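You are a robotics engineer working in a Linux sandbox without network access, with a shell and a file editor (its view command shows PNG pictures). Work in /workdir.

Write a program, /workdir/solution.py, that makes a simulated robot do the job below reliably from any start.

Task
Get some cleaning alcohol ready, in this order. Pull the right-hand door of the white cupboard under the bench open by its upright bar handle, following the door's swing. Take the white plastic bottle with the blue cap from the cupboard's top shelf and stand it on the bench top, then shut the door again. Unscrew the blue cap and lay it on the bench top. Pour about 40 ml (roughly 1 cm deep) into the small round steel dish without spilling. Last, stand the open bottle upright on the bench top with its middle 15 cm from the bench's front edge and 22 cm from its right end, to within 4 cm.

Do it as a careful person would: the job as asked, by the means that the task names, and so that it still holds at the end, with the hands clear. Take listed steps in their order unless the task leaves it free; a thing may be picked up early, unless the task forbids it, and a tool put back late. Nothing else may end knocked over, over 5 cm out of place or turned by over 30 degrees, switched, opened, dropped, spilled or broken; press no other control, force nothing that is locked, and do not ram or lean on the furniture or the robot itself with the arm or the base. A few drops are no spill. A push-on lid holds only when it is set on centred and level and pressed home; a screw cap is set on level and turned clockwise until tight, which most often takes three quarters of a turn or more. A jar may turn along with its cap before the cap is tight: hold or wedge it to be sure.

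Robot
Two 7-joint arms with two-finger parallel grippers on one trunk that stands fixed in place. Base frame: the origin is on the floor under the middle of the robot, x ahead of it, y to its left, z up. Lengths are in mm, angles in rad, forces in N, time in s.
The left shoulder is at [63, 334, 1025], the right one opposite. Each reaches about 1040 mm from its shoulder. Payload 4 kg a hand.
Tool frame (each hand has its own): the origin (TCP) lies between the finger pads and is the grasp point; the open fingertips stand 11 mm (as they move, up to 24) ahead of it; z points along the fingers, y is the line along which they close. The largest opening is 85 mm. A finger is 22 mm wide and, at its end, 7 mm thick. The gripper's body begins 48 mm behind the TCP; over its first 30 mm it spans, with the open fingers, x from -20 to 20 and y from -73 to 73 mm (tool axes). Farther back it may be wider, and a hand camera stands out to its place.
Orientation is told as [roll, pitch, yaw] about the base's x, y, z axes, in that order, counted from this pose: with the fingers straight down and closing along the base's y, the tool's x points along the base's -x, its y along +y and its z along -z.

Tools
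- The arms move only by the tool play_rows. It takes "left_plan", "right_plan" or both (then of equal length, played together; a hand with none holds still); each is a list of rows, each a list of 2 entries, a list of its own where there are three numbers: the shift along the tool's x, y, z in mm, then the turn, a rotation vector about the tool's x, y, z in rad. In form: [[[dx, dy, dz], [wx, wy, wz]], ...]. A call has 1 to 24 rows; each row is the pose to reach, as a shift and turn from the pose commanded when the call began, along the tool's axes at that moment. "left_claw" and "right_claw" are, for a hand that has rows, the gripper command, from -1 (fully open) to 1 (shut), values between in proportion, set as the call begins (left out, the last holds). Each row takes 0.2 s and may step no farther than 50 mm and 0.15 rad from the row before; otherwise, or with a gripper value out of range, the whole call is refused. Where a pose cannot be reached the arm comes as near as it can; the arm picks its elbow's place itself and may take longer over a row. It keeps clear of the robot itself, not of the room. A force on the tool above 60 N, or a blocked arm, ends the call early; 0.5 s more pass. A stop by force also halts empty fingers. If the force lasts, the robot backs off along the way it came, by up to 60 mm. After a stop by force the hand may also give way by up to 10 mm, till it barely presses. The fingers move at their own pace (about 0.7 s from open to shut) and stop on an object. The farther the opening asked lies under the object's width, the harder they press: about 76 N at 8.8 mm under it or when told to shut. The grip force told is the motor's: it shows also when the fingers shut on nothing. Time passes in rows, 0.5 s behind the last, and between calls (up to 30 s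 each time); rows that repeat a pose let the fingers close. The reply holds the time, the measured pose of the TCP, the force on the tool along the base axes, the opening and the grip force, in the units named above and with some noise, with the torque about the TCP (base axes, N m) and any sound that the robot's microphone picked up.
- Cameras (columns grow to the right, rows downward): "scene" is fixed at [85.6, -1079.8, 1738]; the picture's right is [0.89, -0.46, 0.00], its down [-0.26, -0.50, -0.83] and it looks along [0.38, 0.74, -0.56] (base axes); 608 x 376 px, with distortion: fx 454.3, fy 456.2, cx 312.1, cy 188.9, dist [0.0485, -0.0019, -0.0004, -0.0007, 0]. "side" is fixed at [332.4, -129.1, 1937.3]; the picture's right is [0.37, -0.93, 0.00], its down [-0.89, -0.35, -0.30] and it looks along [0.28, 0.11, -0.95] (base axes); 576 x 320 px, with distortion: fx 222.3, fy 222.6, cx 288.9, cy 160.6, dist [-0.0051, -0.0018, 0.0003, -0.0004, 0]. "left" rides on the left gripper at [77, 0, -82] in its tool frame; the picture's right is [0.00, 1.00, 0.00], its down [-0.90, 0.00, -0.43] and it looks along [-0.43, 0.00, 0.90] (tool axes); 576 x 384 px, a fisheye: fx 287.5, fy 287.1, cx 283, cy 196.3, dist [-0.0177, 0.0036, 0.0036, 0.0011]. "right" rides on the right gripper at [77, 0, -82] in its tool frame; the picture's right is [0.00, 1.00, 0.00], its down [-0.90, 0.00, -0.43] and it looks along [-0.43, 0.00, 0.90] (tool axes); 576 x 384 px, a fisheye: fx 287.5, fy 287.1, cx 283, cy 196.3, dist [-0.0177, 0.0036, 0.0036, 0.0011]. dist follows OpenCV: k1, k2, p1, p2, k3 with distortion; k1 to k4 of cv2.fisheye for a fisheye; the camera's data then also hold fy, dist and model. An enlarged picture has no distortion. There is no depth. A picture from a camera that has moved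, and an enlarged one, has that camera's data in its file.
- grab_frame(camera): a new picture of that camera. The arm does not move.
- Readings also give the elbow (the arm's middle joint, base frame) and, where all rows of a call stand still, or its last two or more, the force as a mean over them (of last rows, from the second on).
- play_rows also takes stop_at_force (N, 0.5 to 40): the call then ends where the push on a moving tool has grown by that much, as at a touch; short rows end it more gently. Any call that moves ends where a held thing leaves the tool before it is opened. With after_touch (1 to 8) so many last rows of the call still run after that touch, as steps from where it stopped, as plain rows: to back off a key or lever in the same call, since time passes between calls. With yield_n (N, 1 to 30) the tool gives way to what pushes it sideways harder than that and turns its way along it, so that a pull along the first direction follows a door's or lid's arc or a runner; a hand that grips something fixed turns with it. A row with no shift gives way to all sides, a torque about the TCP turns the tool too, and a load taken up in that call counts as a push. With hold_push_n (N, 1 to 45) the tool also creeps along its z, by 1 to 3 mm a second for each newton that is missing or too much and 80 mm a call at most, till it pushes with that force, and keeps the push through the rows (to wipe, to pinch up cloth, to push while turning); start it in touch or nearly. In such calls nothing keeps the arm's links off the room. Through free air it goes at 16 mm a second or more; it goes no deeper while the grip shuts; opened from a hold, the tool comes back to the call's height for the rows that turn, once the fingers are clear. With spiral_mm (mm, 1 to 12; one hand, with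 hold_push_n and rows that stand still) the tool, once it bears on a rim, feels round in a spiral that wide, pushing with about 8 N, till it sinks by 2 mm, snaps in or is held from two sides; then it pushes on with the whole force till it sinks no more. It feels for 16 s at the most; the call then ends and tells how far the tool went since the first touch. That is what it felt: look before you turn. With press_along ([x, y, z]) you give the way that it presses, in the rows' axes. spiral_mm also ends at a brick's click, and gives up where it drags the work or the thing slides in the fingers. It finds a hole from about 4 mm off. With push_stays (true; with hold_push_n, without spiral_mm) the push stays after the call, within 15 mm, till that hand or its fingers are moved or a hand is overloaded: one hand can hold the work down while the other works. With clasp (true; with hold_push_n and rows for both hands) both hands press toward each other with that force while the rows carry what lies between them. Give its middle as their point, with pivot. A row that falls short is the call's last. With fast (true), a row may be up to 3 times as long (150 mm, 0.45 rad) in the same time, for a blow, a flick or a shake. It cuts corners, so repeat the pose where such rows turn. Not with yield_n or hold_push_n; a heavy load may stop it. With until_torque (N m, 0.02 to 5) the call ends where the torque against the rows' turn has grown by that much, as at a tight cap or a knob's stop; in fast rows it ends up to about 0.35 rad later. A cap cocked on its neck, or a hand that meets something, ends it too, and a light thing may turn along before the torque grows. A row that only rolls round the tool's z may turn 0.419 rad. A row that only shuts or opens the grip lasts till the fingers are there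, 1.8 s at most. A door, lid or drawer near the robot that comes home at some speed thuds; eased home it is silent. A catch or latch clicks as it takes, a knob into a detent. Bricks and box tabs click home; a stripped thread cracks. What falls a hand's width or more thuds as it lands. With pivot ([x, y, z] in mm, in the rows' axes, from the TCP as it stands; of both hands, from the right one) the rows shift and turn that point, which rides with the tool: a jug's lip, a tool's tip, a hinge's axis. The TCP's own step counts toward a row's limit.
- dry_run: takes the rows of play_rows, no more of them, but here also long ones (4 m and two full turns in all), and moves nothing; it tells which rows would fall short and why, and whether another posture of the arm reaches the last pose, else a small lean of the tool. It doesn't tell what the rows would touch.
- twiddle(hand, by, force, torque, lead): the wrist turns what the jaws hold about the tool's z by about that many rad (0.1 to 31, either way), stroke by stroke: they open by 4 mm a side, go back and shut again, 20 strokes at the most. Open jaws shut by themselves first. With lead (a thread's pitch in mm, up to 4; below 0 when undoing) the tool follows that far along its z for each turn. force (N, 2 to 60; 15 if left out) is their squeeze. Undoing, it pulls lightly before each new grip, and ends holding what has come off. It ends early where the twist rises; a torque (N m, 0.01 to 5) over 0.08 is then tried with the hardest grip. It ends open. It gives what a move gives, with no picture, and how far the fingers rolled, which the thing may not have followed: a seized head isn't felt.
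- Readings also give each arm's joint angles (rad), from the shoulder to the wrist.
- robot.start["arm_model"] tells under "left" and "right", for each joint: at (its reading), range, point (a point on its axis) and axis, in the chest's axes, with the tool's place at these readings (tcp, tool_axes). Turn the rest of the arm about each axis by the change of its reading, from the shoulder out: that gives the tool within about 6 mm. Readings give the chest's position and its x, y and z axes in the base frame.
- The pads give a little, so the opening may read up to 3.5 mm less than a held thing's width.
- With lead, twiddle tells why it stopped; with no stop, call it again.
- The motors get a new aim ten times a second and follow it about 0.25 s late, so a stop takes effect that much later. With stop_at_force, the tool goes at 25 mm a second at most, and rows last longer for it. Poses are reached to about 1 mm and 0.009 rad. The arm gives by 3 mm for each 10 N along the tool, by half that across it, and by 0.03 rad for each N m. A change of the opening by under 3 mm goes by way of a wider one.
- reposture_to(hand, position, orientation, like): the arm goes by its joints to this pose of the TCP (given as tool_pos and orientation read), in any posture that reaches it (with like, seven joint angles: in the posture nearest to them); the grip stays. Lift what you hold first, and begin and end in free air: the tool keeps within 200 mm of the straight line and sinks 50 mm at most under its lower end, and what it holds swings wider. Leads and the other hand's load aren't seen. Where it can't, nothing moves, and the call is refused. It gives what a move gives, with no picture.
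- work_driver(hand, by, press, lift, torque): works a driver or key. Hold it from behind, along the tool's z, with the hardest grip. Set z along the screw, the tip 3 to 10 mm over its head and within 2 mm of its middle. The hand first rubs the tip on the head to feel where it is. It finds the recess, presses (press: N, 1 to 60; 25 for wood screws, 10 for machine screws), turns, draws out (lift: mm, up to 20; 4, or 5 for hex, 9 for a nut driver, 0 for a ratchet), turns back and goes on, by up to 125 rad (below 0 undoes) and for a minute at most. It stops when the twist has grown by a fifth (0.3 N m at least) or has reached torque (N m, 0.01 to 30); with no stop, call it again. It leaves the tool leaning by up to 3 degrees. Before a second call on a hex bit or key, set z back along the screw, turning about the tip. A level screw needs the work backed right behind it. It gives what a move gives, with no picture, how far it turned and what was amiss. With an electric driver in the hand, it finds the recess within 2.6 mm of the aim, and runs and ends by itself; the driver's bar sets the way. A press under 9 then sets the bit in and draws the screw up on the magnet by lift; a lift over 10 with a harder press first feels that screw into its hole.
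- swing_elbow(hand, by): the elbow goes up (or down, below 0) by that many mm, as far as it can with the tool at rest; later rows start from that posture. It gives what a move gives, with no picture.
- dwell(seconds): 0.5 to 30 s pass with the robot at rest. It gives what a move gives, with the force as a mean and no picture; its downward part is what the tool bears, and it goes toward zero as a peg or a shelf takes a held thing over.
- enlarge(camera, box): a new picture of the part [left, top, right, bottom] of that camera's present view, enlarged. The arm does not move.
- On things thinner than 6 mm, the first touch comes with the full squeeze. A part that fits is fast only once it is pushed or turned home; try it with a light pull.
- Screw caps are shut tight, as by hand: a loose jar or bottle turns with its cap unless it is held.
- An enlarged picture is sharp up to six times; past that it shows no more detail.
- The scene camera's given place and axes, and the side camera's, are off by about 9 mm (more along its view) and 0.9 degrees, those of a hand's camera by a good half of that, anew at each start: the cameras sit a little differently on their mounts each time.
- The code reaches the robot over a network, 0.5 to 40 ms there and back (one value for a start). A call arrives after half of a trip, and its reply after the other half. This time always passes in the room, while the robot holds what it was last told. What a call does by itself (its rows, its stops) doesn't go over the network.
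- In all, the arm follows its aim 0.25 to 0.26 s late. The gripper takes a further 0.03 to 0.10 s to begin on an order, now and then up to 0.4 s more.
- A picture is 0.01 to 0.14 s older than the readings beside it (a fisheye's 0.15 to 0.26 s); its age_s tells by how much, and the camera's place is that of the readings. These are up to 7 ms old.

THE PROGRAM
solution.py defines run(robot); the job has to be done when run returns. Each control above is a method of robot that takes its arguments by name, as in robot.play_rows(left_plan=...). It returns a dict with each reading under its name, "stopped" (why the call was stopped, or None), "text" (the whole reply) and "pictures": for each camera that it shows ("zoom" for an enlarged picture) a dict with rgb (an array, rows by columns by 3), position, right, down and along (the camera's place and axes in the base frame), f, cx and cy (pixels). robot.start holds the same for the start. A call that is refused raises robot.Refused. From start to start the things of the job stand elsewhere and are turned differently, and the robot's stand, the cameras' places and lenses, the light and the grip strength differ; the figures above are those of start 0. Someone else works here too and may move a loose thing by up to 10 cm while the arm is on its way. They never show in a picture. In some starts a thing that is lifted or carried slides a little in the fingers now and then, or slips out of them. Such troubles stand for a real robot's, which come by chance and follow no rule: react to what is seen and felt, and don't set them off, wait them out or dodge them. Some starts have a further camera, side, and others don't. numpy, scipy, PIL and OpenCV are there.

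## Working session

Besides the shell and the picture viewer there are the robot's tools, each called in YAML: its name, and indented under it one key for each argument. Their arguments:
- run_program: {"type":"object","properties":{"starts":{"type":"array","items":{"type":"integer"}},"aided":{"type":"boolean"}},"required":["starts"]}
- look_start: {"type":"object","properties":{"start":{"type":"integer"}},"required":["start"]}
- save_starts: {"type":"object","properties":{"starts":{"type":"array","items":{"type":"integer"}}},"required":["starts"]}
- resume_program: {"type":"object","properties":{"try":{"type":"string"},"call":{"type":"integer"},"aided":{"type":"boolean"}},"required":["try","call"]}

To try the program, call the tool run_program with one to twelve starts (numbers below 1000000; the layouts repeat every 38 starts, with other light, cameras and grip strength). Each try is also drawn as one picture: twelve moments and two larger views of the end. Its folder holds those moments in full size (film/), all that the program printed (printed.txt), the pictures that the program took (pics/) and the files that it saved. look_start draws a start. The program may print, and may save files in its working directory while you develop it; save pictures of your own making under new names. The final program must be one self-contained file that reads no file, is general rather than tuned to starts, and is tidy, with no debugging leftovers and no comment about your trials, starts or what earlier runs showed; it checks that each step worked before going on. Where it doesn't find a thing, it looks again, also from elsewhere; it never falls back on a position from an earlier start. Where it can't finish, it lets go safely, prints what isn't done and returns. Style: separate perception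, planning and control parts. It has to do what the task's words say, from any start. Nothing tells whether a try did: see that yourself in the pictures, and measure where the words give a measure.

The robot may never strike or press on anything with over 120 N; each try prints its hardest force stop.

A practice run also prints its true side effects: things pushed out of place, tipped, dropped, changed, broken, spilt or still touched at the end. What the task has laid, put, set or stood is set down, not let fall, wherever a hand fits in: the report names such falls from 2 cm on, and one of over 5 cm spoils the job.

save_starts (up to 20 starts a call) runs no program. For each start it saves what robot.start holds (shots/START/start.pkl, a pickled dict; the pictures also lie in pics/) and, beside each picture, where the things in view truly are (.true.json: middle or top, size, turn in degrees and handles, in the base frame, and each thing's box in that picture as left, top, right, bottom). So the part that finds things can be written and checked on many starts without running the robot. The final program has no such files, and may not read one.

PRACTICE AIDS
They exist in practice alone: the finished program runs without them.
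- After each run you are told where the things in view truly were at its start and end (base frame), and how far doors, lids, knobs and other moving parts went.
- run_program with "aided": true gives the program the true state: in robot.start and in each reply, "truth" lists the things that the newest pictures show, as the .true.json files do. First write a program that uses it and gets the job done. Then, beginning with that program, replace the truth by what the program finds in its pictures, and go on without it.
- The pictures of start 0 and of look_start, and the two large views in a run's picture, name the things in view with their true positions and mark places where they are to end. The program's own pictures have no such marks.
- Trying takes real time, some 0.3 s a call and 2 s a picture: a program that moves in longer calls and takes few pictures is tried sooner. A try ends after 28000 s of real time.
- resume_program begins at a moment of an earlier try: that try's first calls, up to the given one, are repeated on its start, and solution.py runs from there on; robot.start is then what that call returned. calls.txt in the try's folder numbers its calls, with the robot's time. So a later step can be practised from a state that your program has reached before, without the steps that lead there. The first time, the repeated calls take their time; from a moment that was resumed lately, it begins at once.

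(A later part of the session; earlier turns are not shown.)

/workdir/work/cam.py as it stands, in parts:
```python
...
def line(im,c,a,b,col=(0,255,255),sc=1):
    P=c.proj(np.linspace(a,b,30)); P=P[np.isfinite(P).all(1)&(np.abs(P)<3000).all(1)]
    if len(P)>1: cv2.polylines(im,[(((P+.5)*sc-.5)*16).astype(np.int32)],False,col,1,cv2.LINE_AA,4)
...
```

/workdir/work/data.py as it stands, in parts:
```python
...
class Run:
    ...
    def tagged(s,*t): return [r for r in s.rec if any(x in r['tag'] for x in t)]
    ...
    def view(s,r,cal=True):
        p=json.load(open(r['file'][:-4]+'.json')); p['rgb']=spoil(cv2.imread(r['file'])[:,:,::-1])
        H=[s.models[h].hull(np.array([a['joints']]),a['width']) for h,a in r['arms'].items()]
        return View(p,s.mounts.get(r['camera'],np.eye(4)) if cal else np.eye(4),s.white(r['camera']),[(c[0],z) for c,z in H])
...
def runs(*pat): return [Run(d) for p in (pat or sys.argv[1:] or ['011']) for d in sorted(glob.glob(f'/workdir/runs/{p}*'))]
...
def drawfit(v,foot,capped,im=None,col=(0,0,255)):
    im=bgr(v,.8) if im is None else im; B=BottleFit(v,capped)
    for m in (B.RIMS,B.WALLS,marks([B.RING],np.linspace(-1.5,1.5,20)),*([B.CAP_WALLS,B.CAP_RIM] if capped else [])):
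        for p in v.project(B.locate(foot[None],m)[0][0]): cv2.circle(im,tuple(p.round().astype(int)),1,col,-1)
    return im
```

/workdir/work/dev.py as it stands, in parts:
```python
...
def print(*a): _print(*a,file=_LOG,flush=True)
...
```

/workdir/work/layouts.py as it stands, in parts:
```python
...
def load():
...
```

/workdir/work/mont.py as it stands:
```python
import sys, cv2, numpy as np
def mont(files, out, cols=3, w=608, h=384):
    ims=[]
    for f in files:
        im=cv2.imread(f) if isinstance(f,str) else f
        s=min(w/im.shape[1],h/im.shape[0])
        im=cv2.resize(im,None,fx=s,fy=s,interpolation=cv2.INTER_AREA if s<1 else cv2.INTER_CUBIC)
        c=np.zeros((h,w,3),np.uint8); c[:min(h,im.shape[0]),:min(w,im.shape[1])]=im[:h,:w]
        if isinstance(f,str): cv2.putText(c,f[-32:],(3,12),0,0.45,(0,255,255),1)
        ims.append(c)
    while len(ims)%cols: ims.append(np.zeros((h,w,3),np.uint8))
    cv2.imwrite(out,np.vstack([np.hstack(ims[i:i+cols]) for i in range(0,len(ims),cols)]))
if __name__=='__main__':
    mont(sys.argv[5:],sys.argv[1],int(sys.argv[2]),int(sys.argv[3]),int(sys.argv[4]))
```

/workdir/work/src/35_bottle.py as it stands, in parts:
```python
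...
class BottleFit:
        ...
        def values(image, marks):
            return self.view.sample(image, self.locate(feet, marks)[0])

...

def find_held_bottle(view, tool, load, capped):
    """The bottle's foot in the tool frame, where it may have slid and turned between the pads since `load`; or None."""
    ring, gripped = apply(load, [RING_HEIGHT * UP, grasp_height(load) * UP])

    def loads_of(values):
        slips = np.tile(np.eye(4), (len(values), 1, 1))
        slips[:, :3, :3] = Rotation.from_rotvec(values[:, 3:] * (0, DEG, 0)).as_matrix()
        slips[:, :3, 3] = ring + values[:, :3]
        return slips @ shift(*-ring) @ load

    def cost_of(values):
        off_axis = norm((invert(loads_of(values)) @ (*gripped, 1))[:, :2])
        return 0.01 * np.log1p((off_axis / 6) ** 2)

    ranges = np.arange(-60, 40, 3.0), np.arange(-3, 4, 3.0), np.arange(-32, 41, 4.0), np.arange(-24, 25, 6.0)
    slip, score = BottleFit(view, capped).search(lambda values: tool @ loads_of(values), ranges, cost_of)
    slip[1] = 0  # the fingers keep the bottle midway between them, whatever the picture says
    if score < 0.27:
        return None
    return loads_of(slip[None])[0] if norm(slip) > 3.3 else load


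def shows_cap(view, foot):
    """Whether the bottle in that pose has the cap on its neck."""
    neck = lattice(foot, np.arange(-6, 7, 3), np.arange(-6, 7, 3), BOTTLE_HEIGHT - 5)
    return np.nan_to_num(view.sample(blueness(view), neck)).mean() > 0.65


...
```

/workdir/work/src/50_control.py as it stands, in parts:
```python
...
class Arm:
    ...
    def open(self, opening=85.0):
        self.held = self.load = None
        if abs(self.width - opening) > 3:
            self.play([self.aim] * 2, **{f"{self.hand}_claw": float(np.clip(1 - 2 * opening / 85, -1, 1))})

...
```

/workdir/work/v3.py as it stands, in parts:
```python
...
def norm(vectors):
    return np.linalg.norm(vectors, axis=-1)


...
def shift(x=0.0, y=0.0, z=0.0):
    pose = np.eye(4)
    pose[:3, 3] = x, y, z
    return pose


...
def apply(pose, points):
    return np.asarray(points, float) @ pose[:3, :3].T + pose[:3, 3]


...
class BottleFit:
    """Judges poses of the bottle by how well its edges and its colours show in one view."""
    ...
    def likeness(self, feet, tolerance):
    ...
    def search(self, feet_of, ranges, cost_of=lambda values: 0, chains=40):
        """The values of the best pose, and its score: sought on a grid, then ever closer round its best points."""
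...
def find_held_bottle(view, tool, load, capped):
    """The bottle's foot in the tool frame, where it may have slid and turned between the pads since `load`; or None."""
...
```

View /tmp/m.png

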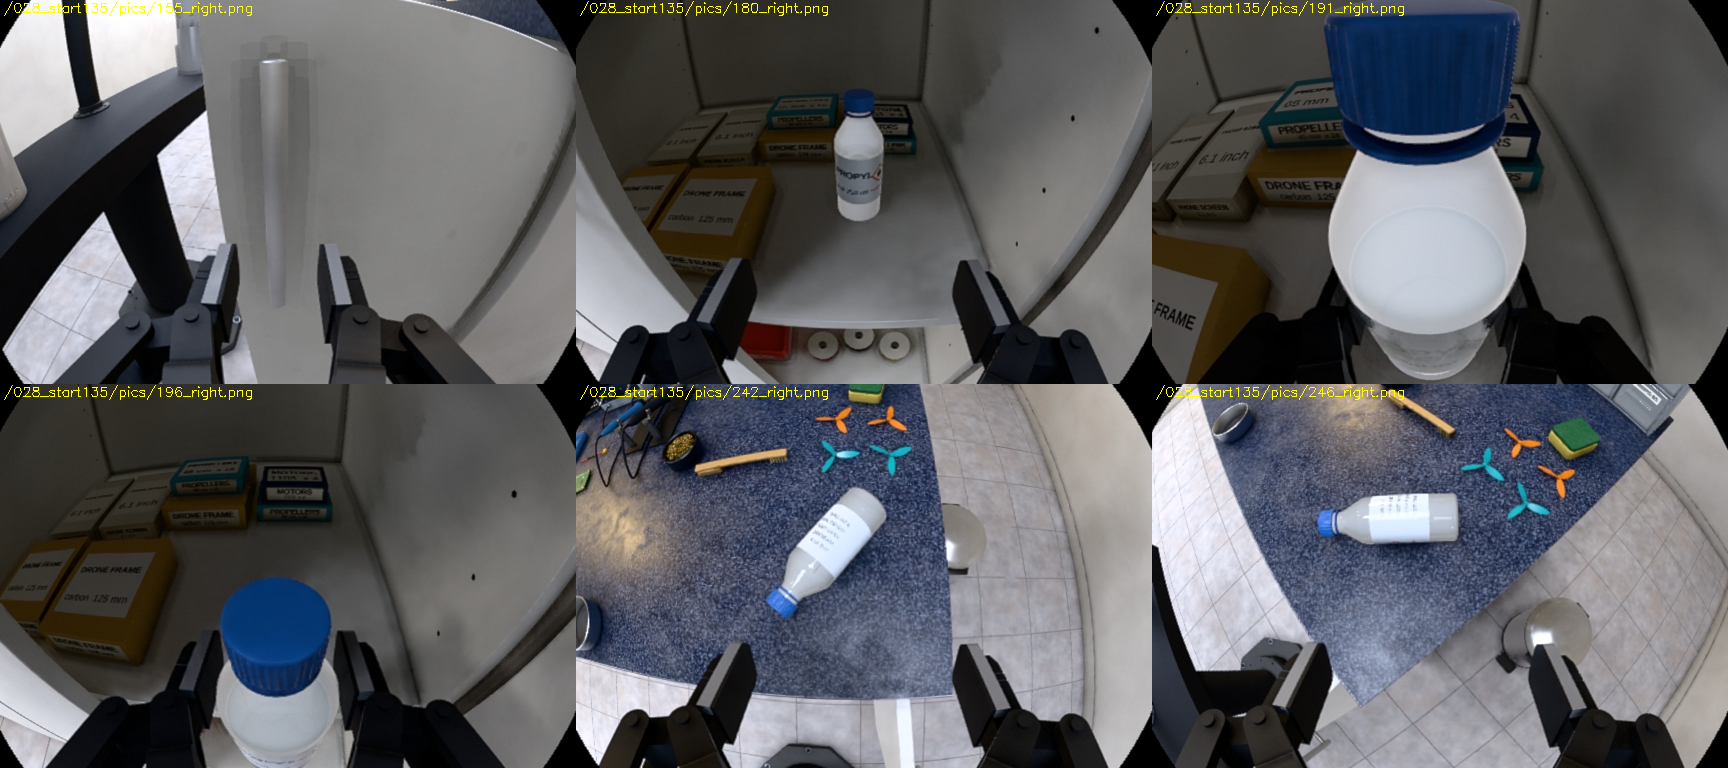

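```bash
cd /workdir; python3 - <<'E'
import glob,json,collections
c=collections.Counter()
for f in glob.glob('shots/*/pics/*.true.json')+glob.glob('shots/*/*.true.json'):
    D=json.load(open(f)); L=D if isinstance(D,list) else D.get('things',D)
    for x in L: c[x['name']]+=1
for f in glob.glob('runs/028*/records.json'):
    for r in json.load(open(f))['rec']:
        for n in r['truth']: c[n]+=1
print(dict(c))
E
grep -rl "solvent" --include=*.txt --include=*.json . 2>/dev/null | head
```

```text
{'right bench cupboard door': 595, 'repair bench': 595, 'steel dish': 595, 'brass tip cleaner': 308, 'board brush': 348, 'green circuit board': 164, 'soldering iron': 186, 'hot air pencil': 189, 'soldering iron cord': 158, 'hot air pencil cord': 171, 'propeller': 296, 'left bench cupboard door': 55, 'alcohol bottle': 301, 'lid': 254, 'frame kit box': 42, 'motor box': 34, 'propeller box': 40, 'phone screen box': 24, 'spliced lead': 99, 'drone frame': 34, 'soldering iron stand': 132, 'hot air pencil stand': 148, 'parts tray': 6, 'red thumb nut': 44, 'sponge': 88, 'balance plug': 2, 'battery plug': 1, 'balance lead': 1, 'battery lead': 1, 'hot air switch': 1, 'top bench drawer unit drawer': 5}
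```

```bash
cd /workdir; python3 - <<'E'
# width / grip changes while the bottle is held, over all logged runs
import glob,re
for f in sorted(glob.glob('runs/*/log.txt')):
    last={}; out=[]
    for l in open(f):
        m=re.search(r'#(\d+) .*?(\w+) (\{.*?\} )?([LR]) \[(.*?)\] F.*? w([\d.]+)/([-\d.]+)',l)
        if m:
            h=m[4]; w=float(m[6]); g=float(m[7]); z=float(m[5].split(',')[2])
            if m[3] and 'claw' in m[3]: last[h]=(w,g,z,z) if 48<w<54 and g>10 else None; continue
            if last.get(h):
                w0,g0,z0,zg=last[h]
                if abs(w-w0)>0.5 or g<0.7*g0: out.append(f"#{m[1]} w{w0}->{w} g{g0:.0f}->{g:.0f} dz{z0-zg:.0f}->{z-zg:.0f}")
                last[h]=(w,g,z,zg) if w>47 else None
        elif 'SEE find_held' in l:
            m=re.search(r'\[(.*?)\]',l)
            if m and 'None' not in l.split('err')[0]:
                v=[float(x) for x in m[1].replace(',',' ').split()]
                if len(v)==4 and max(map(abs,v))>4.5: out.append('slide'+str([round(x) for x in v]))
    if out: print(f[5:-8],'; '.join(out)[:420])
E
```

```text
012_start107 #134 w50.5->49.8 g49->46 dz275->557
012_start46 slide[-6, 1, -2, 1]; slide[-7, 2, -2, 1]
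012_start77 slide[0, -4, 22, -6]
012_start79 #126 w50.5->49.8 g38->34 dz83->37; slide[-13, 1, -4, 2]; #276 w50.5->49.9 g41->41 dz14->9
012_start87 slide[-14, 0, 8, 0]; slide[-7, 0, -2, 0]; #262 w51.5->50.9 g49->47 dz55->59; slide[0, 1, -5, 1]; slide[0, 0, 6, 3]; #326 w50.9->49.9 g46->40 dz33->61; slide[-1, 1, -5, 2]
013_start40 #328 w51.2->49.7 g50->42 dz12->55
013_start46 slide[-6, 2, -25, 8]; slide[-5, 1, -1, 1]; slide[-7, 1, -2, 2]
013_start87 slide[2, 1, 3, -6]; #250 w50.7->50.1 g43->39 dz53->12; slide[-6, 0, -3, 2]
025_start107 slide[-17, 1, 2, -1]; #297 w50.0->49.3 g46->46 dz27->74; #431 w50.8->50.2 g47->47 dz6->32
025_start135 #294 w51.4->50.3 g45->40 dz55->35; #330 w50.3->49.4 g40->36 dz13->58; slide[-1, 1, -5, 4]
025_start146 #164 w51.2->50.5 g44->38 dz145->374; #169 w50.5->49.9 g43->41 dz466->456; slide[-9, 1, -5, 4]; slide[-39, 0, 7, -3]; #315 w49.8->45.8 g39->0 dz85->85; #412 w50.8->49.8 g42->43 dz11->56
025_start148 #165 w51.1->50.4 g45->46 dz520->470; #371 w51.5->50.8 g47->44 dz56->57
025_start46 slide[-22, 2, -5, 7]
025_start87 #342 w50.9->50.0 g43->39 dz56->56
028_start130 #153 w51.1->50.0 g34->36 dz566->529; #307 w50.0->49.3 g34->34 dz32->28
028_start135 #157 w51.5->50.0 g44->0 dz15->55; slide[-50, 0, 14, -14]; #179 w49.7->45.3 g35->0 dz535->538
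028_start139 #173 w51.2->50.6 g36->34 dz483->457; #365 w50.9->50.2 g35->32 dz6->33
028_start146 #375 w51.2->50.6 g57->43 dz12->61; #438 w50.3->49.5 g43->41 dz32->60; slide[-3, 1, -5, 3]
028_start46 slide[-6, 2, -3, 1]; #358 w51.6->49.7 g46->36 dz10->61
028_start87 #361 w50.5->49.9 g42->42 dz54->58; slide[-3, 1, -5, 4]
```

```bash
cd /workdir; cat work/t_bottle.py | head -50; python3 - <<'E'
import sys; sys.argv=['x']
exec(open('/workdir/work/data.py').read())
ims=[]
for name,call in (('028_start135',160),('025_start146',None)):
  for R in runs(name):
    for r in R.tagged('watch_load'):
        h=r['camera']; a=r['arms'][h]
        if a['load'] is None: continue
        tool=np.array(a['pose']); load=np.array(a['load']); t=r['truth'].get('alcohol bottle'); 
        if t is None: continue
        e=apply(tool@load,(0,0,74))-t['centre']
        if norm(e)<30: continue
        v=R.view(r); print(name,r['call'],r['tag'],t['tilt'],e,r['capped'], 'lid',r['truth'].get('lid',{}).get('centre'),t['centre'])
        est=find_held_bottle(v,tool,load,r['capped'])
        true=shift(*-e)@tool@load
        B=BottleFit(v,r['capped'])
        print([ (tol,B.likeness(np.array([tool@est,true]),tol).round(2).tolist()) for tol in (1.8,.8,.1)])
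        for f in (tool@est,true): ims.append(cv2.resize(drawfit(v,f,r['capped'])[144:384,108:468],None,fx=2,fy=2))
mont(ims,'/tmp/m.png',2,720,480)
E
```

```text
exec(open('/workdir/work/data.py').read())
np.set_printoptions(precision=2)
_se=BottleFit.search; SC=[0,0]
def se(*a,**k): r=_se(*a,**k); SC[:]=r[0].copy(),float(r[1]); return r
BottleFit.search=se
for R in runs():
    H=[];S=[];N=[];nh=0
    for r in R.rec:
        d=r['truth'].get('alcohol bottle'); a=r['arms'].get(r['camera'])
        if a is None: continue
        if r['tag'][-1]=='watch_load' and d and a['load'] and a['width']>45:
            nh+=1
            if d['tilt']>50 and nh%3: continue
            T=np.array(a['pose']); L=find_held_bottle(R.view(r),T,np.array(a['load']),r['capped'])
            e=None if L is None else (apply(T@L,(0,0,74))-d['centre'])@T[:3,:3]
            if e is None or norm(e)>4.5 or SC[1]<.33: print('   held',r['call'],SC[0],round(SC[1],2),e,d['tilt'],flush=True)
            H.append((SC[1],99 if e is None else norm(e)))
        elif (r['tag'][-1]=='see_bottle' or 'EXTRA' in r['tag'][-2:]) and d:
            p=find_standing_bottle(R.view(r),R.B,BENCH_TOP if d['centre'][2]>900 else SHELF_TOP,r['capped'])
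            e=norm((apply(R.B,(*SC[0],0))-d['centre'])[:2])
            if p is None or e>5 or SC[1]<.38: print('   stand',r['call'],r['tag'][-2:],r['capped'],round(SC[1],2),e.round(1),flush=True)
            S.append((SC[1],e))
        elif r['n'] in (4,6,9) and 'survey' in r['tag']:
            n=[]
            for c in (True,False): find_standing_bottle(R.view(r),R.B,BENCH_TOP,c); n.append(SC[1])
            N.append(n)
    H,S=np.array(H),np.array(S)
    print(R.name,'held',len(H),H[:,0].min().round(2),H[:,1].max().round(1),'stand',len(S),S[:,0].min().round(2),S[:,1].max().round(1),'neg',np.max(N,0),flush=True)
028_start135 160 ['run', 'run', 'persist', 'fetch_bottle', 'watch_load'] 0 [ 1.2 -0.3 54.2] True lid [662.0, -129.0, 708.0] [662.0, -129.0, 639.0]
[(1.8, [0.3499999940395355, 0.3700000047683716]), (0.8, [0.36000001430511475, 0.3199999928474426]), (0.1, [0.3199999928474426, 0.23999999463558197])]
025_start146 313 ['persist', 'unscrew_cap', 'twist_cap', 'start_with_bottle', 'watch_load'] 0 [-0.6 -2.1 40.9] True lid [500.0, 349.0, 1089.0] [500.0, 349.0, 1019.0]
[(1.8, [0.49000000953674316, 0.5299999713897705]), (0.8, [0.5400000214576721, 0.44999998807907104]), (0.1, [0.47999998927116394, 0.27000001072883606])]
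```

View /tmp/m.png

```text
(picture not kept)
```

```bash
cd /workdir; cat work/src/40_planning.py | sed -n 95,299p
```

```text
@dataclass
class Stroke:
    """One way of doing a step: a hand and the straight moves that it makes."""
    hand: str
    stops: list
    cost: float = 0.0
    details: object = None
    start: np.ndarray = None  # the posture to begin in; None if the hand goes straight there from where it is
    lead_in: tuple = ()  # poses that it passes if it goes straight there
    end: np.ndarray = None  # the posture that it ends in
    margin: float = 0.0  # 1 is ample room to obstacles, joint limits and singularities; 0 is none

    @property
    def poses(self):
        return [stop.pose for stop in self.stops]


def of_hand(strokes, hand):
    return [stroke for stroke in strokes if stroke.hand == hand]


def best_first(strokes):
    feasible = [stroke for stroke in strokes if stroke.margin > 0]
    return sorted(feasible, key=lambda stroke: stroke.cost - stroke.margin + 0.06 / stroke.margin)


class Planner:
    """Judges postures, and chooses among strokes."""

    STAND = [Box(np.eye(4), (-115, -465, 700), (172, 465, 745)),  # plate
             Box(np.eye(4), (-115, -120, 0), (130, 120, 700)),  # column
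             Box(np.eye(4), (-105, -35, 745), (-35, 35, 1400)),  # mast
             Box(np.eye(4), (-140, -85, 1370), (40, 85, 1580))]  # head

    def __init__(self, arms, room):
        self.arms, self.room = arms, room
        self.random = np.random.default_rng(0)

    def clearance(self, hand, joints, stop):
        """Least distance of each posture from the room, the stand and the other arm."""
        model, second = self.arms[hand].model, self.arms[other(hand)]
        centres, radii = model.hull(joints, stop.opening, stop.load)
        links = len(model.LINKS)
        free = np.full(centres.shape[:2], np.inf)
        for name, box in self.room.obstacles(stop.door) + [("stand", box) for box in self.STAND]:
            if name != "bottle" or all(holder.load is None for holder in (stop, *self.arms.values())):
                part = np.s_[:, :links + 2] if name in stop.ignore else np.s_[:]
                free[part] = np.minimum(free[part], box.distance(centres[part]))
        for arm, first in ((model, 6), (second.model, 0)):
            base = Box(shift(*arm.shoulder), (0, 0, -300), (0, 0, 0))
            free[:, first:] = np.minimum(free, base.distance(centres) - 75)[:, first:]
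        others, sizes = second.model.hull(second.joints[None], second.width, second.load)
        apart = distance_matrix(centres.reshape(-1, 3), others[0]).reshape(*free.shape, len(sizes)) - sizes - 10
        if "other hand" in stop.ignore:
            apart[:, links:, links:] = np.inf
        return (np.minimum(free, apart.min(2)) - radii).min(1)

    def postures(self, hand, targets, tries):
        """Distinct postures that reach the targets, found from random seeds, and the target of each."""
        model = self.arms[hand].model
        index = np.repeat(np.arange(len(targets)), tries)
        seeds = self.random.uniform(model.low, model.high, (len(index), 7))
        seeds[::3] = self.arms[hand].joints + self.random.normal(0, 0.4, seeds[::3].shape)
        seeds[::tries] = self.arms[hand].joints
        joints, reached, _ = model.solve(seeds, targets[index], 25)
        joints, index = ((joints + np.pi) % (2 * np.pi) - np.pi)[reached], index[reached]
        distinct = np.unique(np.c_[index, np.round(joints / 0.4)], axis=0, return_index=True)[1]
        return joints[distinct], index[distinct]

    def follow(self, strokes, starts, index, before):
        """Play one hand's like-shaped strokes through from the given postures and tool poses."""
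        hand = strokes[0].hand
        model = self.arms[hand].model
        margins, joints = np.ones(len(starts)), starts.copy()
        for stops in zip(*(stroke.stops for stroke in strokes)):
            after, loads = np.array([stop.pose for stop in stops]), np.array([stop.load for stop in stops])
            for poses in between(before, after, 35, 0.15):
                live = np.flatnonzero(margins > 0)
                if not len(live):
                    return []
                stop = stops[0] if stops[0].load is None else replace(stops[0], load=loads[index[live]])
                joints[live], reached, agility = model.solve(joints[live], poses[index[live]], 3)
                margins[live] = np.minimum.reduce([
                    margins[live], reached, self.clearance(hand, joints[live], stop) / 20,
                    (model.joint_room(joints[live]) - 0.04) / 0.3, (agility - 0.04) / 0.1])
            before = after
        travel = 0.03 * norm(starts - self.arms[hand].joints)
        return [replace(strokes[number], start=start, end=end, margin=margin, cost=strokes[number].cost + cost)
                for number, start, end, margin, cost in zip(index, starts, joints, margins, travel) if margin > 0]

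    def rank(self, strokes, tries=48):
        """The strokes that are feasible from some posture, with that posture, the best first."""
        ranked = []
        for hand in HANDS:
            own = of_hand(strokes, hand)
            if own:
                firsts = np.array([stroke.poses[0] for stroke in own])
                ranked += self.follow(own, *self.postures(hand, firsts, tries), firsts)
        return best_first(ranked)

    def onward(self, strokes):
        """Those of one hand's strokes that it can go straight on to, the best first."""
        if not strokes:
            return []
        arm, count = self.arms[strokes[0].hand], len(strokes)
        starts, aims = np.tile(arm.joints, (count, 1)), np.tile(arm.aim, (count, 1, 1))
        feasible = self.follow(strokes, starts, np.arange(count), aims)
        return best_first(replace(stroke, start=None) for stroke in feasible)

    def with_sequel(self, ranked, sequel, tries=30):
        """Those ranked strokes after which `sequel(planner, hand)` finds a way on, judged together with it."""
        kept = []
        for stroke in best_first(stroke for hand in HANDS for stroke in of_hand(ranked, hand)[:tries]):
            last = stroke.stops[-1]
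            later = ArmState(self.arms[stroke.hand].model, stroke.end, last.pose, last.opening, last.load)
            for following in sequel(Planner({**self.arms, stroke.hand: later}, self.room), stroke.hand)[:1]:
                kept.append(replace(stroke, margin=min(stroke.margin, following.margin),
                                    cost=stroke.cost + following.cost))
            if kept and kept[-1].margin > 0.7 * stroke.margin:
                break
        return best_first(kept)


class Route:
    """The way of one arm through free air, from its present posture to `goal`.

    A held bottle gets room to slide in the fingers on the way, and is kept about `upright` if asked.
    """

    STEP = 0.04  # rad between the postures that are checked

    def __init__(self, planner, hand, goal, upright):
        self.planner, self.hand, self.arm = planner, hand, planner.arms[hand]
        self.loads = [None] if self.arm.load is None else [self.arm.load, self.arm.load @ shift(z=-40)]
        self.upright = upright and self.arm.load is not None
        self.ends = np.array([self.arm.joints, goal])
        self.room_at_ends = self.room(self.ends)

    def room(self, joints):
        stops = [Stop(self.arm.aim, self.arm.width, load) for load in self.loads]
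        return np.min([self.planner.clearance(self.hand, joints, stop) for stop in stops], axis=0)

    def is_clear(self, joints, share=1.0):
        """Which postures have that share of the room that is wanted; less is wanted near a cramped end."""
        apart = np.abs(joints[:, None] - self.ends).max(2)
        wanted = np.minimum((self.room_at_ends - 3 + 40 * apart).min(1), 30)
        clear = self.room(joints) > np.minimum(wanted, share * wanted)
        if self.upright:
            clear &= (self.arm.model.forward(joints)[0] @ self.arm.load)[:, 2, 2] > np.cos(30 * DEG)
        return clear

    def grow(self, tree, towards):
        """Add a clear branch that heads for a posture; tells whether it gets there."""
        nearest = min(tree, key=lambda branch: norm(branch[-1] - towards))
        steps = spaced(nearest[-1], towards, self.STEP)
        clear = int(np.cumprod(self.is_clear(steps)).sum())
        if clear:
            tree.append(nearest + [steps[clear - 1 if clear == len(steps) else clear // 2]])
        return clear == len(steps)

    def corners(self):
        """Postures with clear straight lines between them, found by growing a random tree from either end."""
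        (start, goal), model, random = self.ends, self.arm.model, self.planner.random
        forth, back = [[start]], [[goal]]
        for attempt in range(300):
            first, second = (forth, back) if attempt % 2 else (back, forth)
            if self.grow(second, first[-1][-1]):
                return forth[-1] + back[-1][-2::-1]
            near = start + random.random() * (goal - start) + random.normal(0, 0.4 + attempt / 150, 7)
            self.grow(second, np.clip(near, model.low + 0.15, model.high - 0.15))
        return []

    def shortened(self, corners):
        """Closely spaced postures along those lines, with the corners cut where there is room."""
        rest = np.vstack([spaced(a, b, 0.2) for a, b in zip(corners, corners[1:])])
        path = [corners[0]]
        while len(rest):
            lines = [spaced(path[-1], posture, self.STEP) for posture in rest]
            last = next((i for i in range(len(rest) - 1, 0, -1) if self.is_clear(lines[i]).all()), 0)
            path.extend(lines[last])
            rest = rest[last + 1:]

    def leg_length(self, path):
        """For how many steps of a path the hand can be led while the elbow is left to itself."""
        model, joints = self.arm.model, path[:1]
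        for done, planned in enumerate(path[1:]):
            joints, reached, _ = model.solve(joints, model.forward(planned[None])[0], 3)
            if not (reached[0] and model.joint_room(joints)[0] > 0.04 and np.abs(joints - planned).max() < 0.3
                    and self.is_clear(spaced(planned, joints[0], self.STEP), share=0.7).all()):
                return max(done, 1)
        return len(path) - 1

    def legs(self):
        """The way's postures, cut into legs after each of which the elbow must catch up; none if there is no way."""
        corners = self.corners()
        legs, path = [], self.shortened(corners) if corners else []
        while len(path) > 1:
            length = self.leg_length(path[:25])
            legs.append(path[1:length + 1])
            path = path[length:]
        return legs
```

```bash
cd /workdir; nproc; cat > work/t_held.py <<'E'
import sys
exec(open('/workdir/work/data.py').read())
import inspect
np.set_printoptions(precision=2)
src=open('/workdir/work/src/35_bottle.py').read(); src=src[src.index('def find_held_bottle'):src.index('def shows_cap')]
V={}
for k in (0,0.015,0.03):
    exec(src.replace('return 0.01 * np.log1p((off_axis / 6) ** 2)',f'return 0.01 * np.log1p((off_axis / 6) ** 2) + {k}*np.log1p((values[:,3]/6)**2)')); V[k]=find_held_bottle
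_se=BottleFit.search; SC=[0,0]
def se(*a,**k): r=_se(*a,**k); SC[:]=r[0].copy(),float(r[1]); return r
BottleFit.search=se
for R in runs():
    E={k:[] for k in V}; nh=0
    for r in R.rec:
        d=r['truth'].get('alcohol bottle'); a=r['arms'].get(r['camera'])
        if a and r['tag'][-1]=='watch_load' and d and a['load'] and a['width']>45:
            T=np.array(a['pose']); e0=norm(apply(T@np.array(a['load']),(0,0,74))-d['centre']); nh+=1
            if e0<3.5 and nh%4: continue
            v=R.view(r); line=[]
            for k,f in V.items():
                L=f(v,T,np.array(a['load']),r['capped']); e=99 if L is None else norm(apply(T@L,(0,0,74))-d['centre']); E[k].append(e); line.append(f'{e:.1f}(t{SC[0][3]:.0f},s{SC[1]:.2f})')
            if e0>6 or max(x[-1] for x in E.values())>4.5: print('  ',R.name,r['call'],f'before {e0:.0f} tilt {d["tilt"]}',*line,flush=True)
    print(R.name,[(round(np.mean(x),1),round(max(x),1)) for x in E.values() if x].__repr__().replace('np.float64',''),flush=True)
E
ls runs | grep -E "^02[5-8]" | xargs -P 8 -n 1 python3 work/t_held.py 2>&1 | sort | cut -c1-150
```

```text
2
             ~~~~^^
             ~~~~^^
             ~~~~^^
             ~~~~^^
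             ~~~~^^
             ~~~~^^
    for R in runs():
    for R in runs():
    for R in runs():
    for R in runs():
    for R in runs():
    for R in runs():
   025_start107 262 before 17 tilt 0 0.7(t-1,s0.55) 0.7(t-1,s0.54) 0.6(t-1,s0.54)
   025_start146 173 before 8 tilt 3 0.6(t3,s0.47) 0.7(t3,s0.46) 0.7(t3,s0.46)
   025_start146 313 before 41 tilt 0 3.1(t-1,s0.48) 3.1(t-2,s0.47) 3.0(t-1,s0.47)
   025_start46 185 before 20 tilt 8 1.6(t7,s0.42) 1.9(t7,s0.41) 1.7(t7,s0.40)
   028_start135 160 before 54 tilt 0 17.1(t-14,s0.30) 1.8(t-1,s0.30) 1.5(t-1,s0.29)
  File "/workdir/work/t_held.py", line 12, in <module>
  File "/workdir/work/t_held.py", line 12, in <module>
  File "/workdir/work/t_held.py", line 12, in <module>
  File "/workdir/work/t_held.py", line 12, in <module>
  File "/workdir/work/t_held.py", line 12, in <module>
  File "/workdir/work/t_held.py", line 12, in <module>
  File "<string>", line 13, in __init__
  File "<string>", line 13, in __init__
  File "<string>", line 13, in __init__
  File "<string>", line 13, in __init__
  File "<string>", line 13, in __init__
  File "<string>", line 13, in __init__
  File "<string>", line 32, in runs
  File "<string>", line 32, in runs
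  File "<string>", line 32, in runs
  File "<string>", line 32, in runs
  File "<string>", line 32, in runs
  File "<string>", line 32, in runs
025_start107 [((0.8), (1.8)), ((0.8), (1.8)), ((0.8), (1.8))]
025_start135 [((1.6), (2.4)), ((1.6), (2.4)), ((1.6), (2.4))]
025_start146 [((1.2), (3.1)), ((1.2), (3.1)), ((1.1), (3.0))]
025_start148 [((1.3), (1.8)), ((1.3), (1.8)), ((1.3), (1.8))]
025_start40 [((0.7), (1.2)), ((0.7), (1.2)), ((0.7), (1.2))]
025_start46 [((0.8), (1.6)), ((0.8), (1.9)), ((0.8), (1.7))]
025_start83 [((1.7), (2.0)), ((1.7), (2.0)), ((1.7), (2.0))]
025_start87 [((1.0), (1.6)), ((1.0), (1.6)), ((1.0), (1.6))]
028_start130 [((1.7), (2.2)), ((1.7), (2.2)), ((1.7), (2.2))]
028_start135 [((17.1), (17.1)), ((1.8), (1.8)), ((1.5), (1.5))]
028_start139 [((1.8), (2.2)), ((1.8), (2.2)), ((1.8), (2.2))]
028_start146 [((1.1), (1.6)), ((1.1), (1.6)), ((1.1), (1.6))]
028_start40 [((1.0), (1.7)), ((1.0), (1.7)), ((1.0), (1.7))]
028_start46 [((1.3), (2.0)), ((1.3), (2.0)), ((1.3), (2.0))]
028_start83 [((1.3), (1.7)), ((1.3), (1.7)), ((1.3), (1.7))]
028_start87 [((1.9), (2.5)), ((1.9), (2.5)), ((1.9), (2.5))]
FileNotFoundError: [Errno 2] No such file or directory: '/workdir/runs/026_start135/records.json'
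FileNotFoundError: [Errno 2] No such file or directory: '/workdir/runs/026_start148/records.json'
FileNotFoundError: [Errno 2] No such file or directory: '/workdir/runs/026_start83/records.json'
FileNotFoundError: [Errno 2] No such file or directory: '/workdir/runs/026_start87/records.json'
FileNotFoundError: [Errno 2] No such file or directory: '/workdir/runs/027_start135/records.json'
FileNotFoundError: [Errno 2] No such file or directory: '/workdir/runs/027_start87/records.json'
Traceback (most recent call last):
Traceback (most recent call last):
Traceback (most recent call last):
Traceback (most recent call last):
Traceback (most recent call last):
Traceback (most recent call last):
```

```bash
cd /workdir; for r in $(grep -l "cap has slipped" runs/*/log.txt); do echo $r; n=$(grep -n "FAILURE the cap has slipped" $r | head -1 | cut -d: -f1); sed -n "$((n-9)),$((n))p" $r | sed 's/q\[[^]]*\]//' | cut -c1-260; done; grep -n "FAILURE\|find_cap" runs/028_start87/log.txt | cut -c1-150; sed -n 1,95p work/src/40_planning.py | grep -n -A22 "def hull"; grep -n "CAP_GRASP" work/v1.py | head -3
```

```text
runs/013_start100/log.txt
   #255 t=490.2 [527] play_rows R [618.7, -63.5, 1161.3] F[0.7, -0.2, -0.2] T[-0.02, -0.01, -0.02] w29.3/85.6  
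   #256 t=495.5 [534] play_rows R [592.3, 40.1, 1162.2] F[-0.2, 0.4, -0.7] T[-0.03, 0.01, -0.03] w29.3/85.4  
   #257 t=496.4 [536] play_rows R [590.5, 48.9, 1161.4] F[0.7, 0.0, 0.8] T[0.03, 0.02, 0.0] w29.3/85.5  
   #258 t=499.3 [540] play_rows R [613.5, 65.3, 1012.5] F[0.1, 0.6, 0.2] T[0.0, -0.01, 0.02] w29.3/85.8  
INJECT dropc
   #259 t=500.0 [541] play_rows R [613.6, 65.4, 1006.2] F[0.4, -0.6, -0.9] T[-0.01, 0.02, 0.0] w29.3/85.2  
   #260 t=501.5 [543] play_rows {'right_claw': -1} R [613.5, 65.4, 1006.2] F[0.5, 0.0, -0.1] T[0.0, -0.02, 0.03] w85.3/0.1  
   #261 t=502.6 [544] play_rows R [590.2, 47.7, 1069.0] F[-0.3, -0.6, 0.5] T[0.01, 0.0, -0.01] w85.3/0.0  
   #262 t=504.3 [546] play_rows {'right_claw': 1} R [590.9, 48.3, 1069.7] F[-0.9, -0.4, -1.2] T[0.0, 0.0, -0.03] w0.0/67.5  
FAILURE the cap has slipped out of the hand
runs/013_start40/log.txt
BEGIN lay the cap down 735 ('right', np.float64(1.0))
   #276 t=560.5 [598] reposture_to R [646.3, 25.7, 1177.2] F[0.3, 0.4, 0.2] T[-0.03, 0.0, 0.01] w29.5/74.2  dq0.02 
   #277 t=562.3 [600] reposture_to R [547.7, 87.9, 1034.2] F[0.6, -0.2, -0.7] T[-0.03, 0.03, 0.01] w29.5/74.8  dq0.03 
   #278 t=563.5 [602] play_rows R [558.4, 97.0, 1011.4] F[0.1, -0.5, -0.1] T[0.01, 0.0, 0.03] w29.5/75.4  
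INJECT dropc
   #279 t=564.2 [603] play_rows R [558.6, 97.0, 1004.5] F[0.8, 0.3, -0.3] T[0.01, -0.02, -0.01] w29.5/74.6  
   #280 t=565.8 [604] play_rows {'right_claw': -1} R [559.1, 96.6, 1004.5] F[0.4, -0.2, 0.0] T[-0.04, 0.02, 0.01] w85.2/0.0  
   #281 t=566.9 [605] play_rows R [548.9, 88.3, 1073.4] F[1.4, 0.0, -1.5] T[0.03, -0.02, -0.01] w85.2/0.1  
   #282 t=568.6 [607] play_rows {'right_claw': 1} R [549.0, 88.3, 1073.5] F[0.6, -0.1, 0.2] T[0.03, 0.0, 0.05] w0.0/58.1  
FAILURE the cap has slipped out of the hand
runs/013_start46/log.txt
SEE find_held_bottle [ 0.5  1.1 -0.5 -0.1] err [ 0.2 -0.2  0.5] 0.59 9
BEGIN lay the cap down 624 ('right', np.float64(0.72))
   #278 t=506.9 [580] play_rows R [564.1, 28.0, 1157.5] F[0.4, -0.5, -0.7] T[-0.01, 0.04, -0.02] w29.5/78.0  
   #279 t=509.6 [585] play_rows R [577.2, 36.7, 1009.8] F[0.4, 0.0, 0.4] T[-0.05, -0.02, 0.0] w29.5/77.6  
INJECT dropc
   #280 t=510.3 [586] play_rows R [577.3, 36.0, 1003.7] F[-0.6, 0.1, 1.1] T[0.02, 0.01, 0.0] w29.5/77.2  
   #281 t=511.6 [587] play_rows {'right_claw': -1} R [576.8, 37.2, 1003.8] F[0.6, -0.2, -0.6] T[0.01, -0.02, 0.03] w85.1/0.0  
   #282 t=512.9 [589] play_rows R [564.6, 27.1, 1073.3] F[-0.1, 0.4, 0.8] T[-0.01, 0.02, 0.01] w85.1/0.0  
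   #283 t=514.4 [591] play_rows {'right_claw': 1} R [564.7, 27.1, 1073.1] F[-0.5, 0.3, -0.1] T[0.0, -0.04, 0.0] w0.0/58.6  
FAILURE the cap has slipped out of the hand
runs/013_start77/log.txt
SEE find_held_bottle [-0.5  1.5 -0.4 -0.2] err [ 0.8  0.2 -0.5] 0.54 16
BEGIN lay the cap down 220 ('right', np.float64(0.81))
   #244 t=466.9 [525] play_rows R [722.2, -310.9, 1161.7] F[0.4, 0.4, -0.1] T[0.03, -0.02, -0.03] w29.4/66.0  
   #245 t=469.9 [530] play_rows R [750.9, -309.8, 1011.7] F[0.1, 0.2, -0.2] T[0.02, -0.02, -0.02] w29.4/65.9  
INJECT dropc
   #246 t=470.6 [531] play_rows R [751.2, -311.1, 1006.8] F[-0.3, -0.1, 0.0] T[-0.01, -0.01, 0.0] w29.4/66.0  
   #247 t=472.1 [534] play_rows {'right_claw': -1} R [751.3, -310.8, 1006.7] F[0.1, -0.4, 0.3] T[0.0, 0.01, -0.05] w85.2/0.1  
   #248 t=473.3 [535] play_rows R [723.7, -312.3, 1069.0] F[0.3, 0.0, -1.0] T[0.02, -0.02, 0.02] w85.2/0.2  
   #249 t=475.2 [538] play_rows {'right_claw': 1} R [723.7, -312.1, 1070.3] F[-0.5, -0.2, 0.5] T[0.03, 0.02, 0.0] w0.1/53.1  
FAILURE the cap has slipped out of the hand
runs/013_start87/log.txt
BEGIN lay the cap down 760 ('left', np.float64(1.0))
   #266 t=488.6 [531] reposture_to L [769.3, 488.5, 1207.9] F[0.0, -0.1, -0.7] T[0.0, -0.03, 0.03] w29.0/74.1  dq0.07 
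   #267 t=489.9 [534] reposture_to L [701.2, 407.9, 1034.6] F[0.0, -0.3, -0.1] T[0.02, 0.0, 0.01] w29.0/74.8  dq0.02 
   #268 t=491.2 [536] play_rows L [716.3, 410.6, 1009.1] F[0.3, -0.3, 0.4] T[0.04, 0.0, -0.01] w29.0/74.9  
INJECT dropc
   #269 t=491.9 [537] play_rows L [715.6, 410.2, 1004.0] F[0.0, -0.2, 0.1] T[-0.02, 0.0, 0.01] w29.0/74.4  
   #270 t=493.2 [539] play_rows {'left_claw': -1} L [715.9, 410.2, 1004.3] F[-1.2, -0.1, -1.0] T[-0.01, -0.01, -0.01] w84.9/0.1  
   #271 t=494.3 [540] play_rows L [702.2, 410.5, 1072.4] F[1.0, -0.2, 0.1] T[-0.02, 0.01, 0.01] w84.9/0.0  
   #272 t=496.0 [542] play_rows {'left_claw': 1} L [702.3, 409.5, 1071.6] F[0.9, 0.5, -0.6] T[0.03, 0.02, 0.02] w0.1/59.9  
FAILURE the cap has slipped out of the hand
runs/025_start107/log.txt
   #288 t=698.2 [935] play_rows L [621.3, 433.1, 1164.5] F[0.0, -0.8, 0.6] T[0.0, 0.0, -0.02] w29.4/84.8  
   #289 t=699.3 [937] dwell {'seconds': 0.5}  left_mean force: [0.16, -0.07, -0.33] | right_mean force: [-0.24, 0.08, -1.23]
   #290 t=699.3 [938] grab_frame {'camera': 'right'}  
SEE find_held_bottle [-1.4  0.5 -1.2 -0.4] err [1.8 0.4 0.8] 0.48 8
BEGIN lay the cap down 1514 ('left', np.float64(0.63))
   #291 t=705.9 [953] play_rows L [522.1, 547.4, 1164.4] F[0.3, -0.5, -0.4] T[-0.01, -0.06, 0.01] w29.4/85.3  
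   #292 t=711.3 [965] play_rows L [423.0, 661.9, 1163.7] F[0.0, 0.1, -0.9] T[0.01, -0.01, 0.0] w29.4/85.0  
   #293 t=712.2 [967] play_rows L [414.2, 671.1, 1163.1] F[-0.5, -0.4, -0.2] T[0.0, 0.03, 0.02] w29.4/84.8  
   #294 t=714.9 [972] play_rows L [415.3, 670.1, 1007.2] F[0.4, 0.5, 0.6] T[0.01, -0.01, -0.01] w7.9/1.9  
FAILURE the cap has slipped out of the hand
runs/028_start87/log.txt
   #303 t=698.5 [597] play_rows L [643.4, 267.7, 1161.0] F[-0.2, -0.1, -0.1] T[-0.03, -0.01, 0.01] w29.3/74.3  
   #304 t=699.5 [598] dwell {'seconds': 0.5}  left_mean force: [-0.31, 0.2, 0.03] | right_mean force: [0.18, 0.12, -1.37]
   #305 t=699.5 [598] grab_frame {'camera': 'right'}  
SEE find_held_bottle [-0.2  1.1  0.2 -0.1] err [-0.4  0.1 -1.1] 0.57 16
BEGIN lay the cap down 924 ('left', np.float64(1.0))
   #306 t=705.8 [606] play_rows L [734.8, 345.3, 1290.3] F[0.2, 0.6, 0.4] T[0.01, -0.02, 0.09] w29.3/75.0  
   #307 t=707.2 [608] play_rows L [739.0, 379.6, 1222.0] F[-0.4, -0.3, -0.1] T[-0.03, -0.02, -0.02] w29.3/74.3  
   #308 t=708.4 [610] reposture_to L [738.5, 378.7, 1222.7] F[0.5, 0.8, -0.2] T[0.0, 0.01, 0.04] w29.3/74.5  dq0.03 before 0.21 took 1.2 like [0.72, 0.85, 1.47, 0.84, -0.37, 1.27, -2.8] 
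   #309 t=711.5 [614] play_rows L [699.9, 416.5, 1035.3] F[-0.7, 0.2, -0.2] T[0.03, 0.02, 0.0] w7.6/0.9  
FAILURE the cap has slipped out of the hand
374:FAILURE the cap has slipped out of the hand
407:SEE find_cap [295, 858, 940] err [13.9  5.5]  90
414:FAILURE no clear way to take the cap
440:SEE find_cap [283, 852, 940] err [ 1.9 -0.5]  90
60:    def hull(self, joints, opening, load=None):
61-        """Centres and radii of spheres round the arm (generously), the hand and a held bottle."""
62-        tool, points, _ = self.forward(joints)
63-        hand = [(0, 0, -95, 43), (0, 0, -140, 45), (80, 0, -92, 28), (-48, 0, -105, 26)]
64-        for side in (-1, 1):
65-            hand += [(55, 25 * side, -160, 30), (0, side * (opening / 2 + 3), 6, 13),
66-                     (0, side * (opening / 2 + 9), -22, 16), (0, side * (opening / 4 + 29), -60, 26)]
67-        parts = [(tool, np.array(hand))]
68-        if load is not None:
69-            parts.append((tool @ load, self.BOTTLE))
70-        centres = [np.stack([points[:, a] + share * (points[:, b] - points[:, a]) for a, b, share, _ in self.LINKS], 1)]
71-        centres += [spheres[:, :3] @ pose[:, :3, :3].swapaxes(1, 2) + pose[:, None, :3, 3] for pose, spheres in parts]
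72-        radii = [[link[3] for link in self.LINKS]] + [spheres[:, 3] for _, spheres in parts]
73-        return np.hstack(centres), np.hstack(radii)
74-
75-
76-@dataclass
77-class ArmState:
78-    """An arm as it is expected to stand later."""
79-    model: ArmModel
80-    joints: np.ndarray
81-    aim: np.ndarray
82-    width: float
884:CAP_GRASP = 24.0  # of the grasp point above the cap's foot
1087:        grasp = arm.aim @ arm.load @ pointing((0, 0, CAP_SEAT + CAP_GRASP), heading, 90 * DEG)
1097:    return shift(*place + CAP_RADIUS * np.sin(tilt) * UP) @ lean @ pointing((0, 0, CAP_GRASP), heading, 90 * DEG)
```

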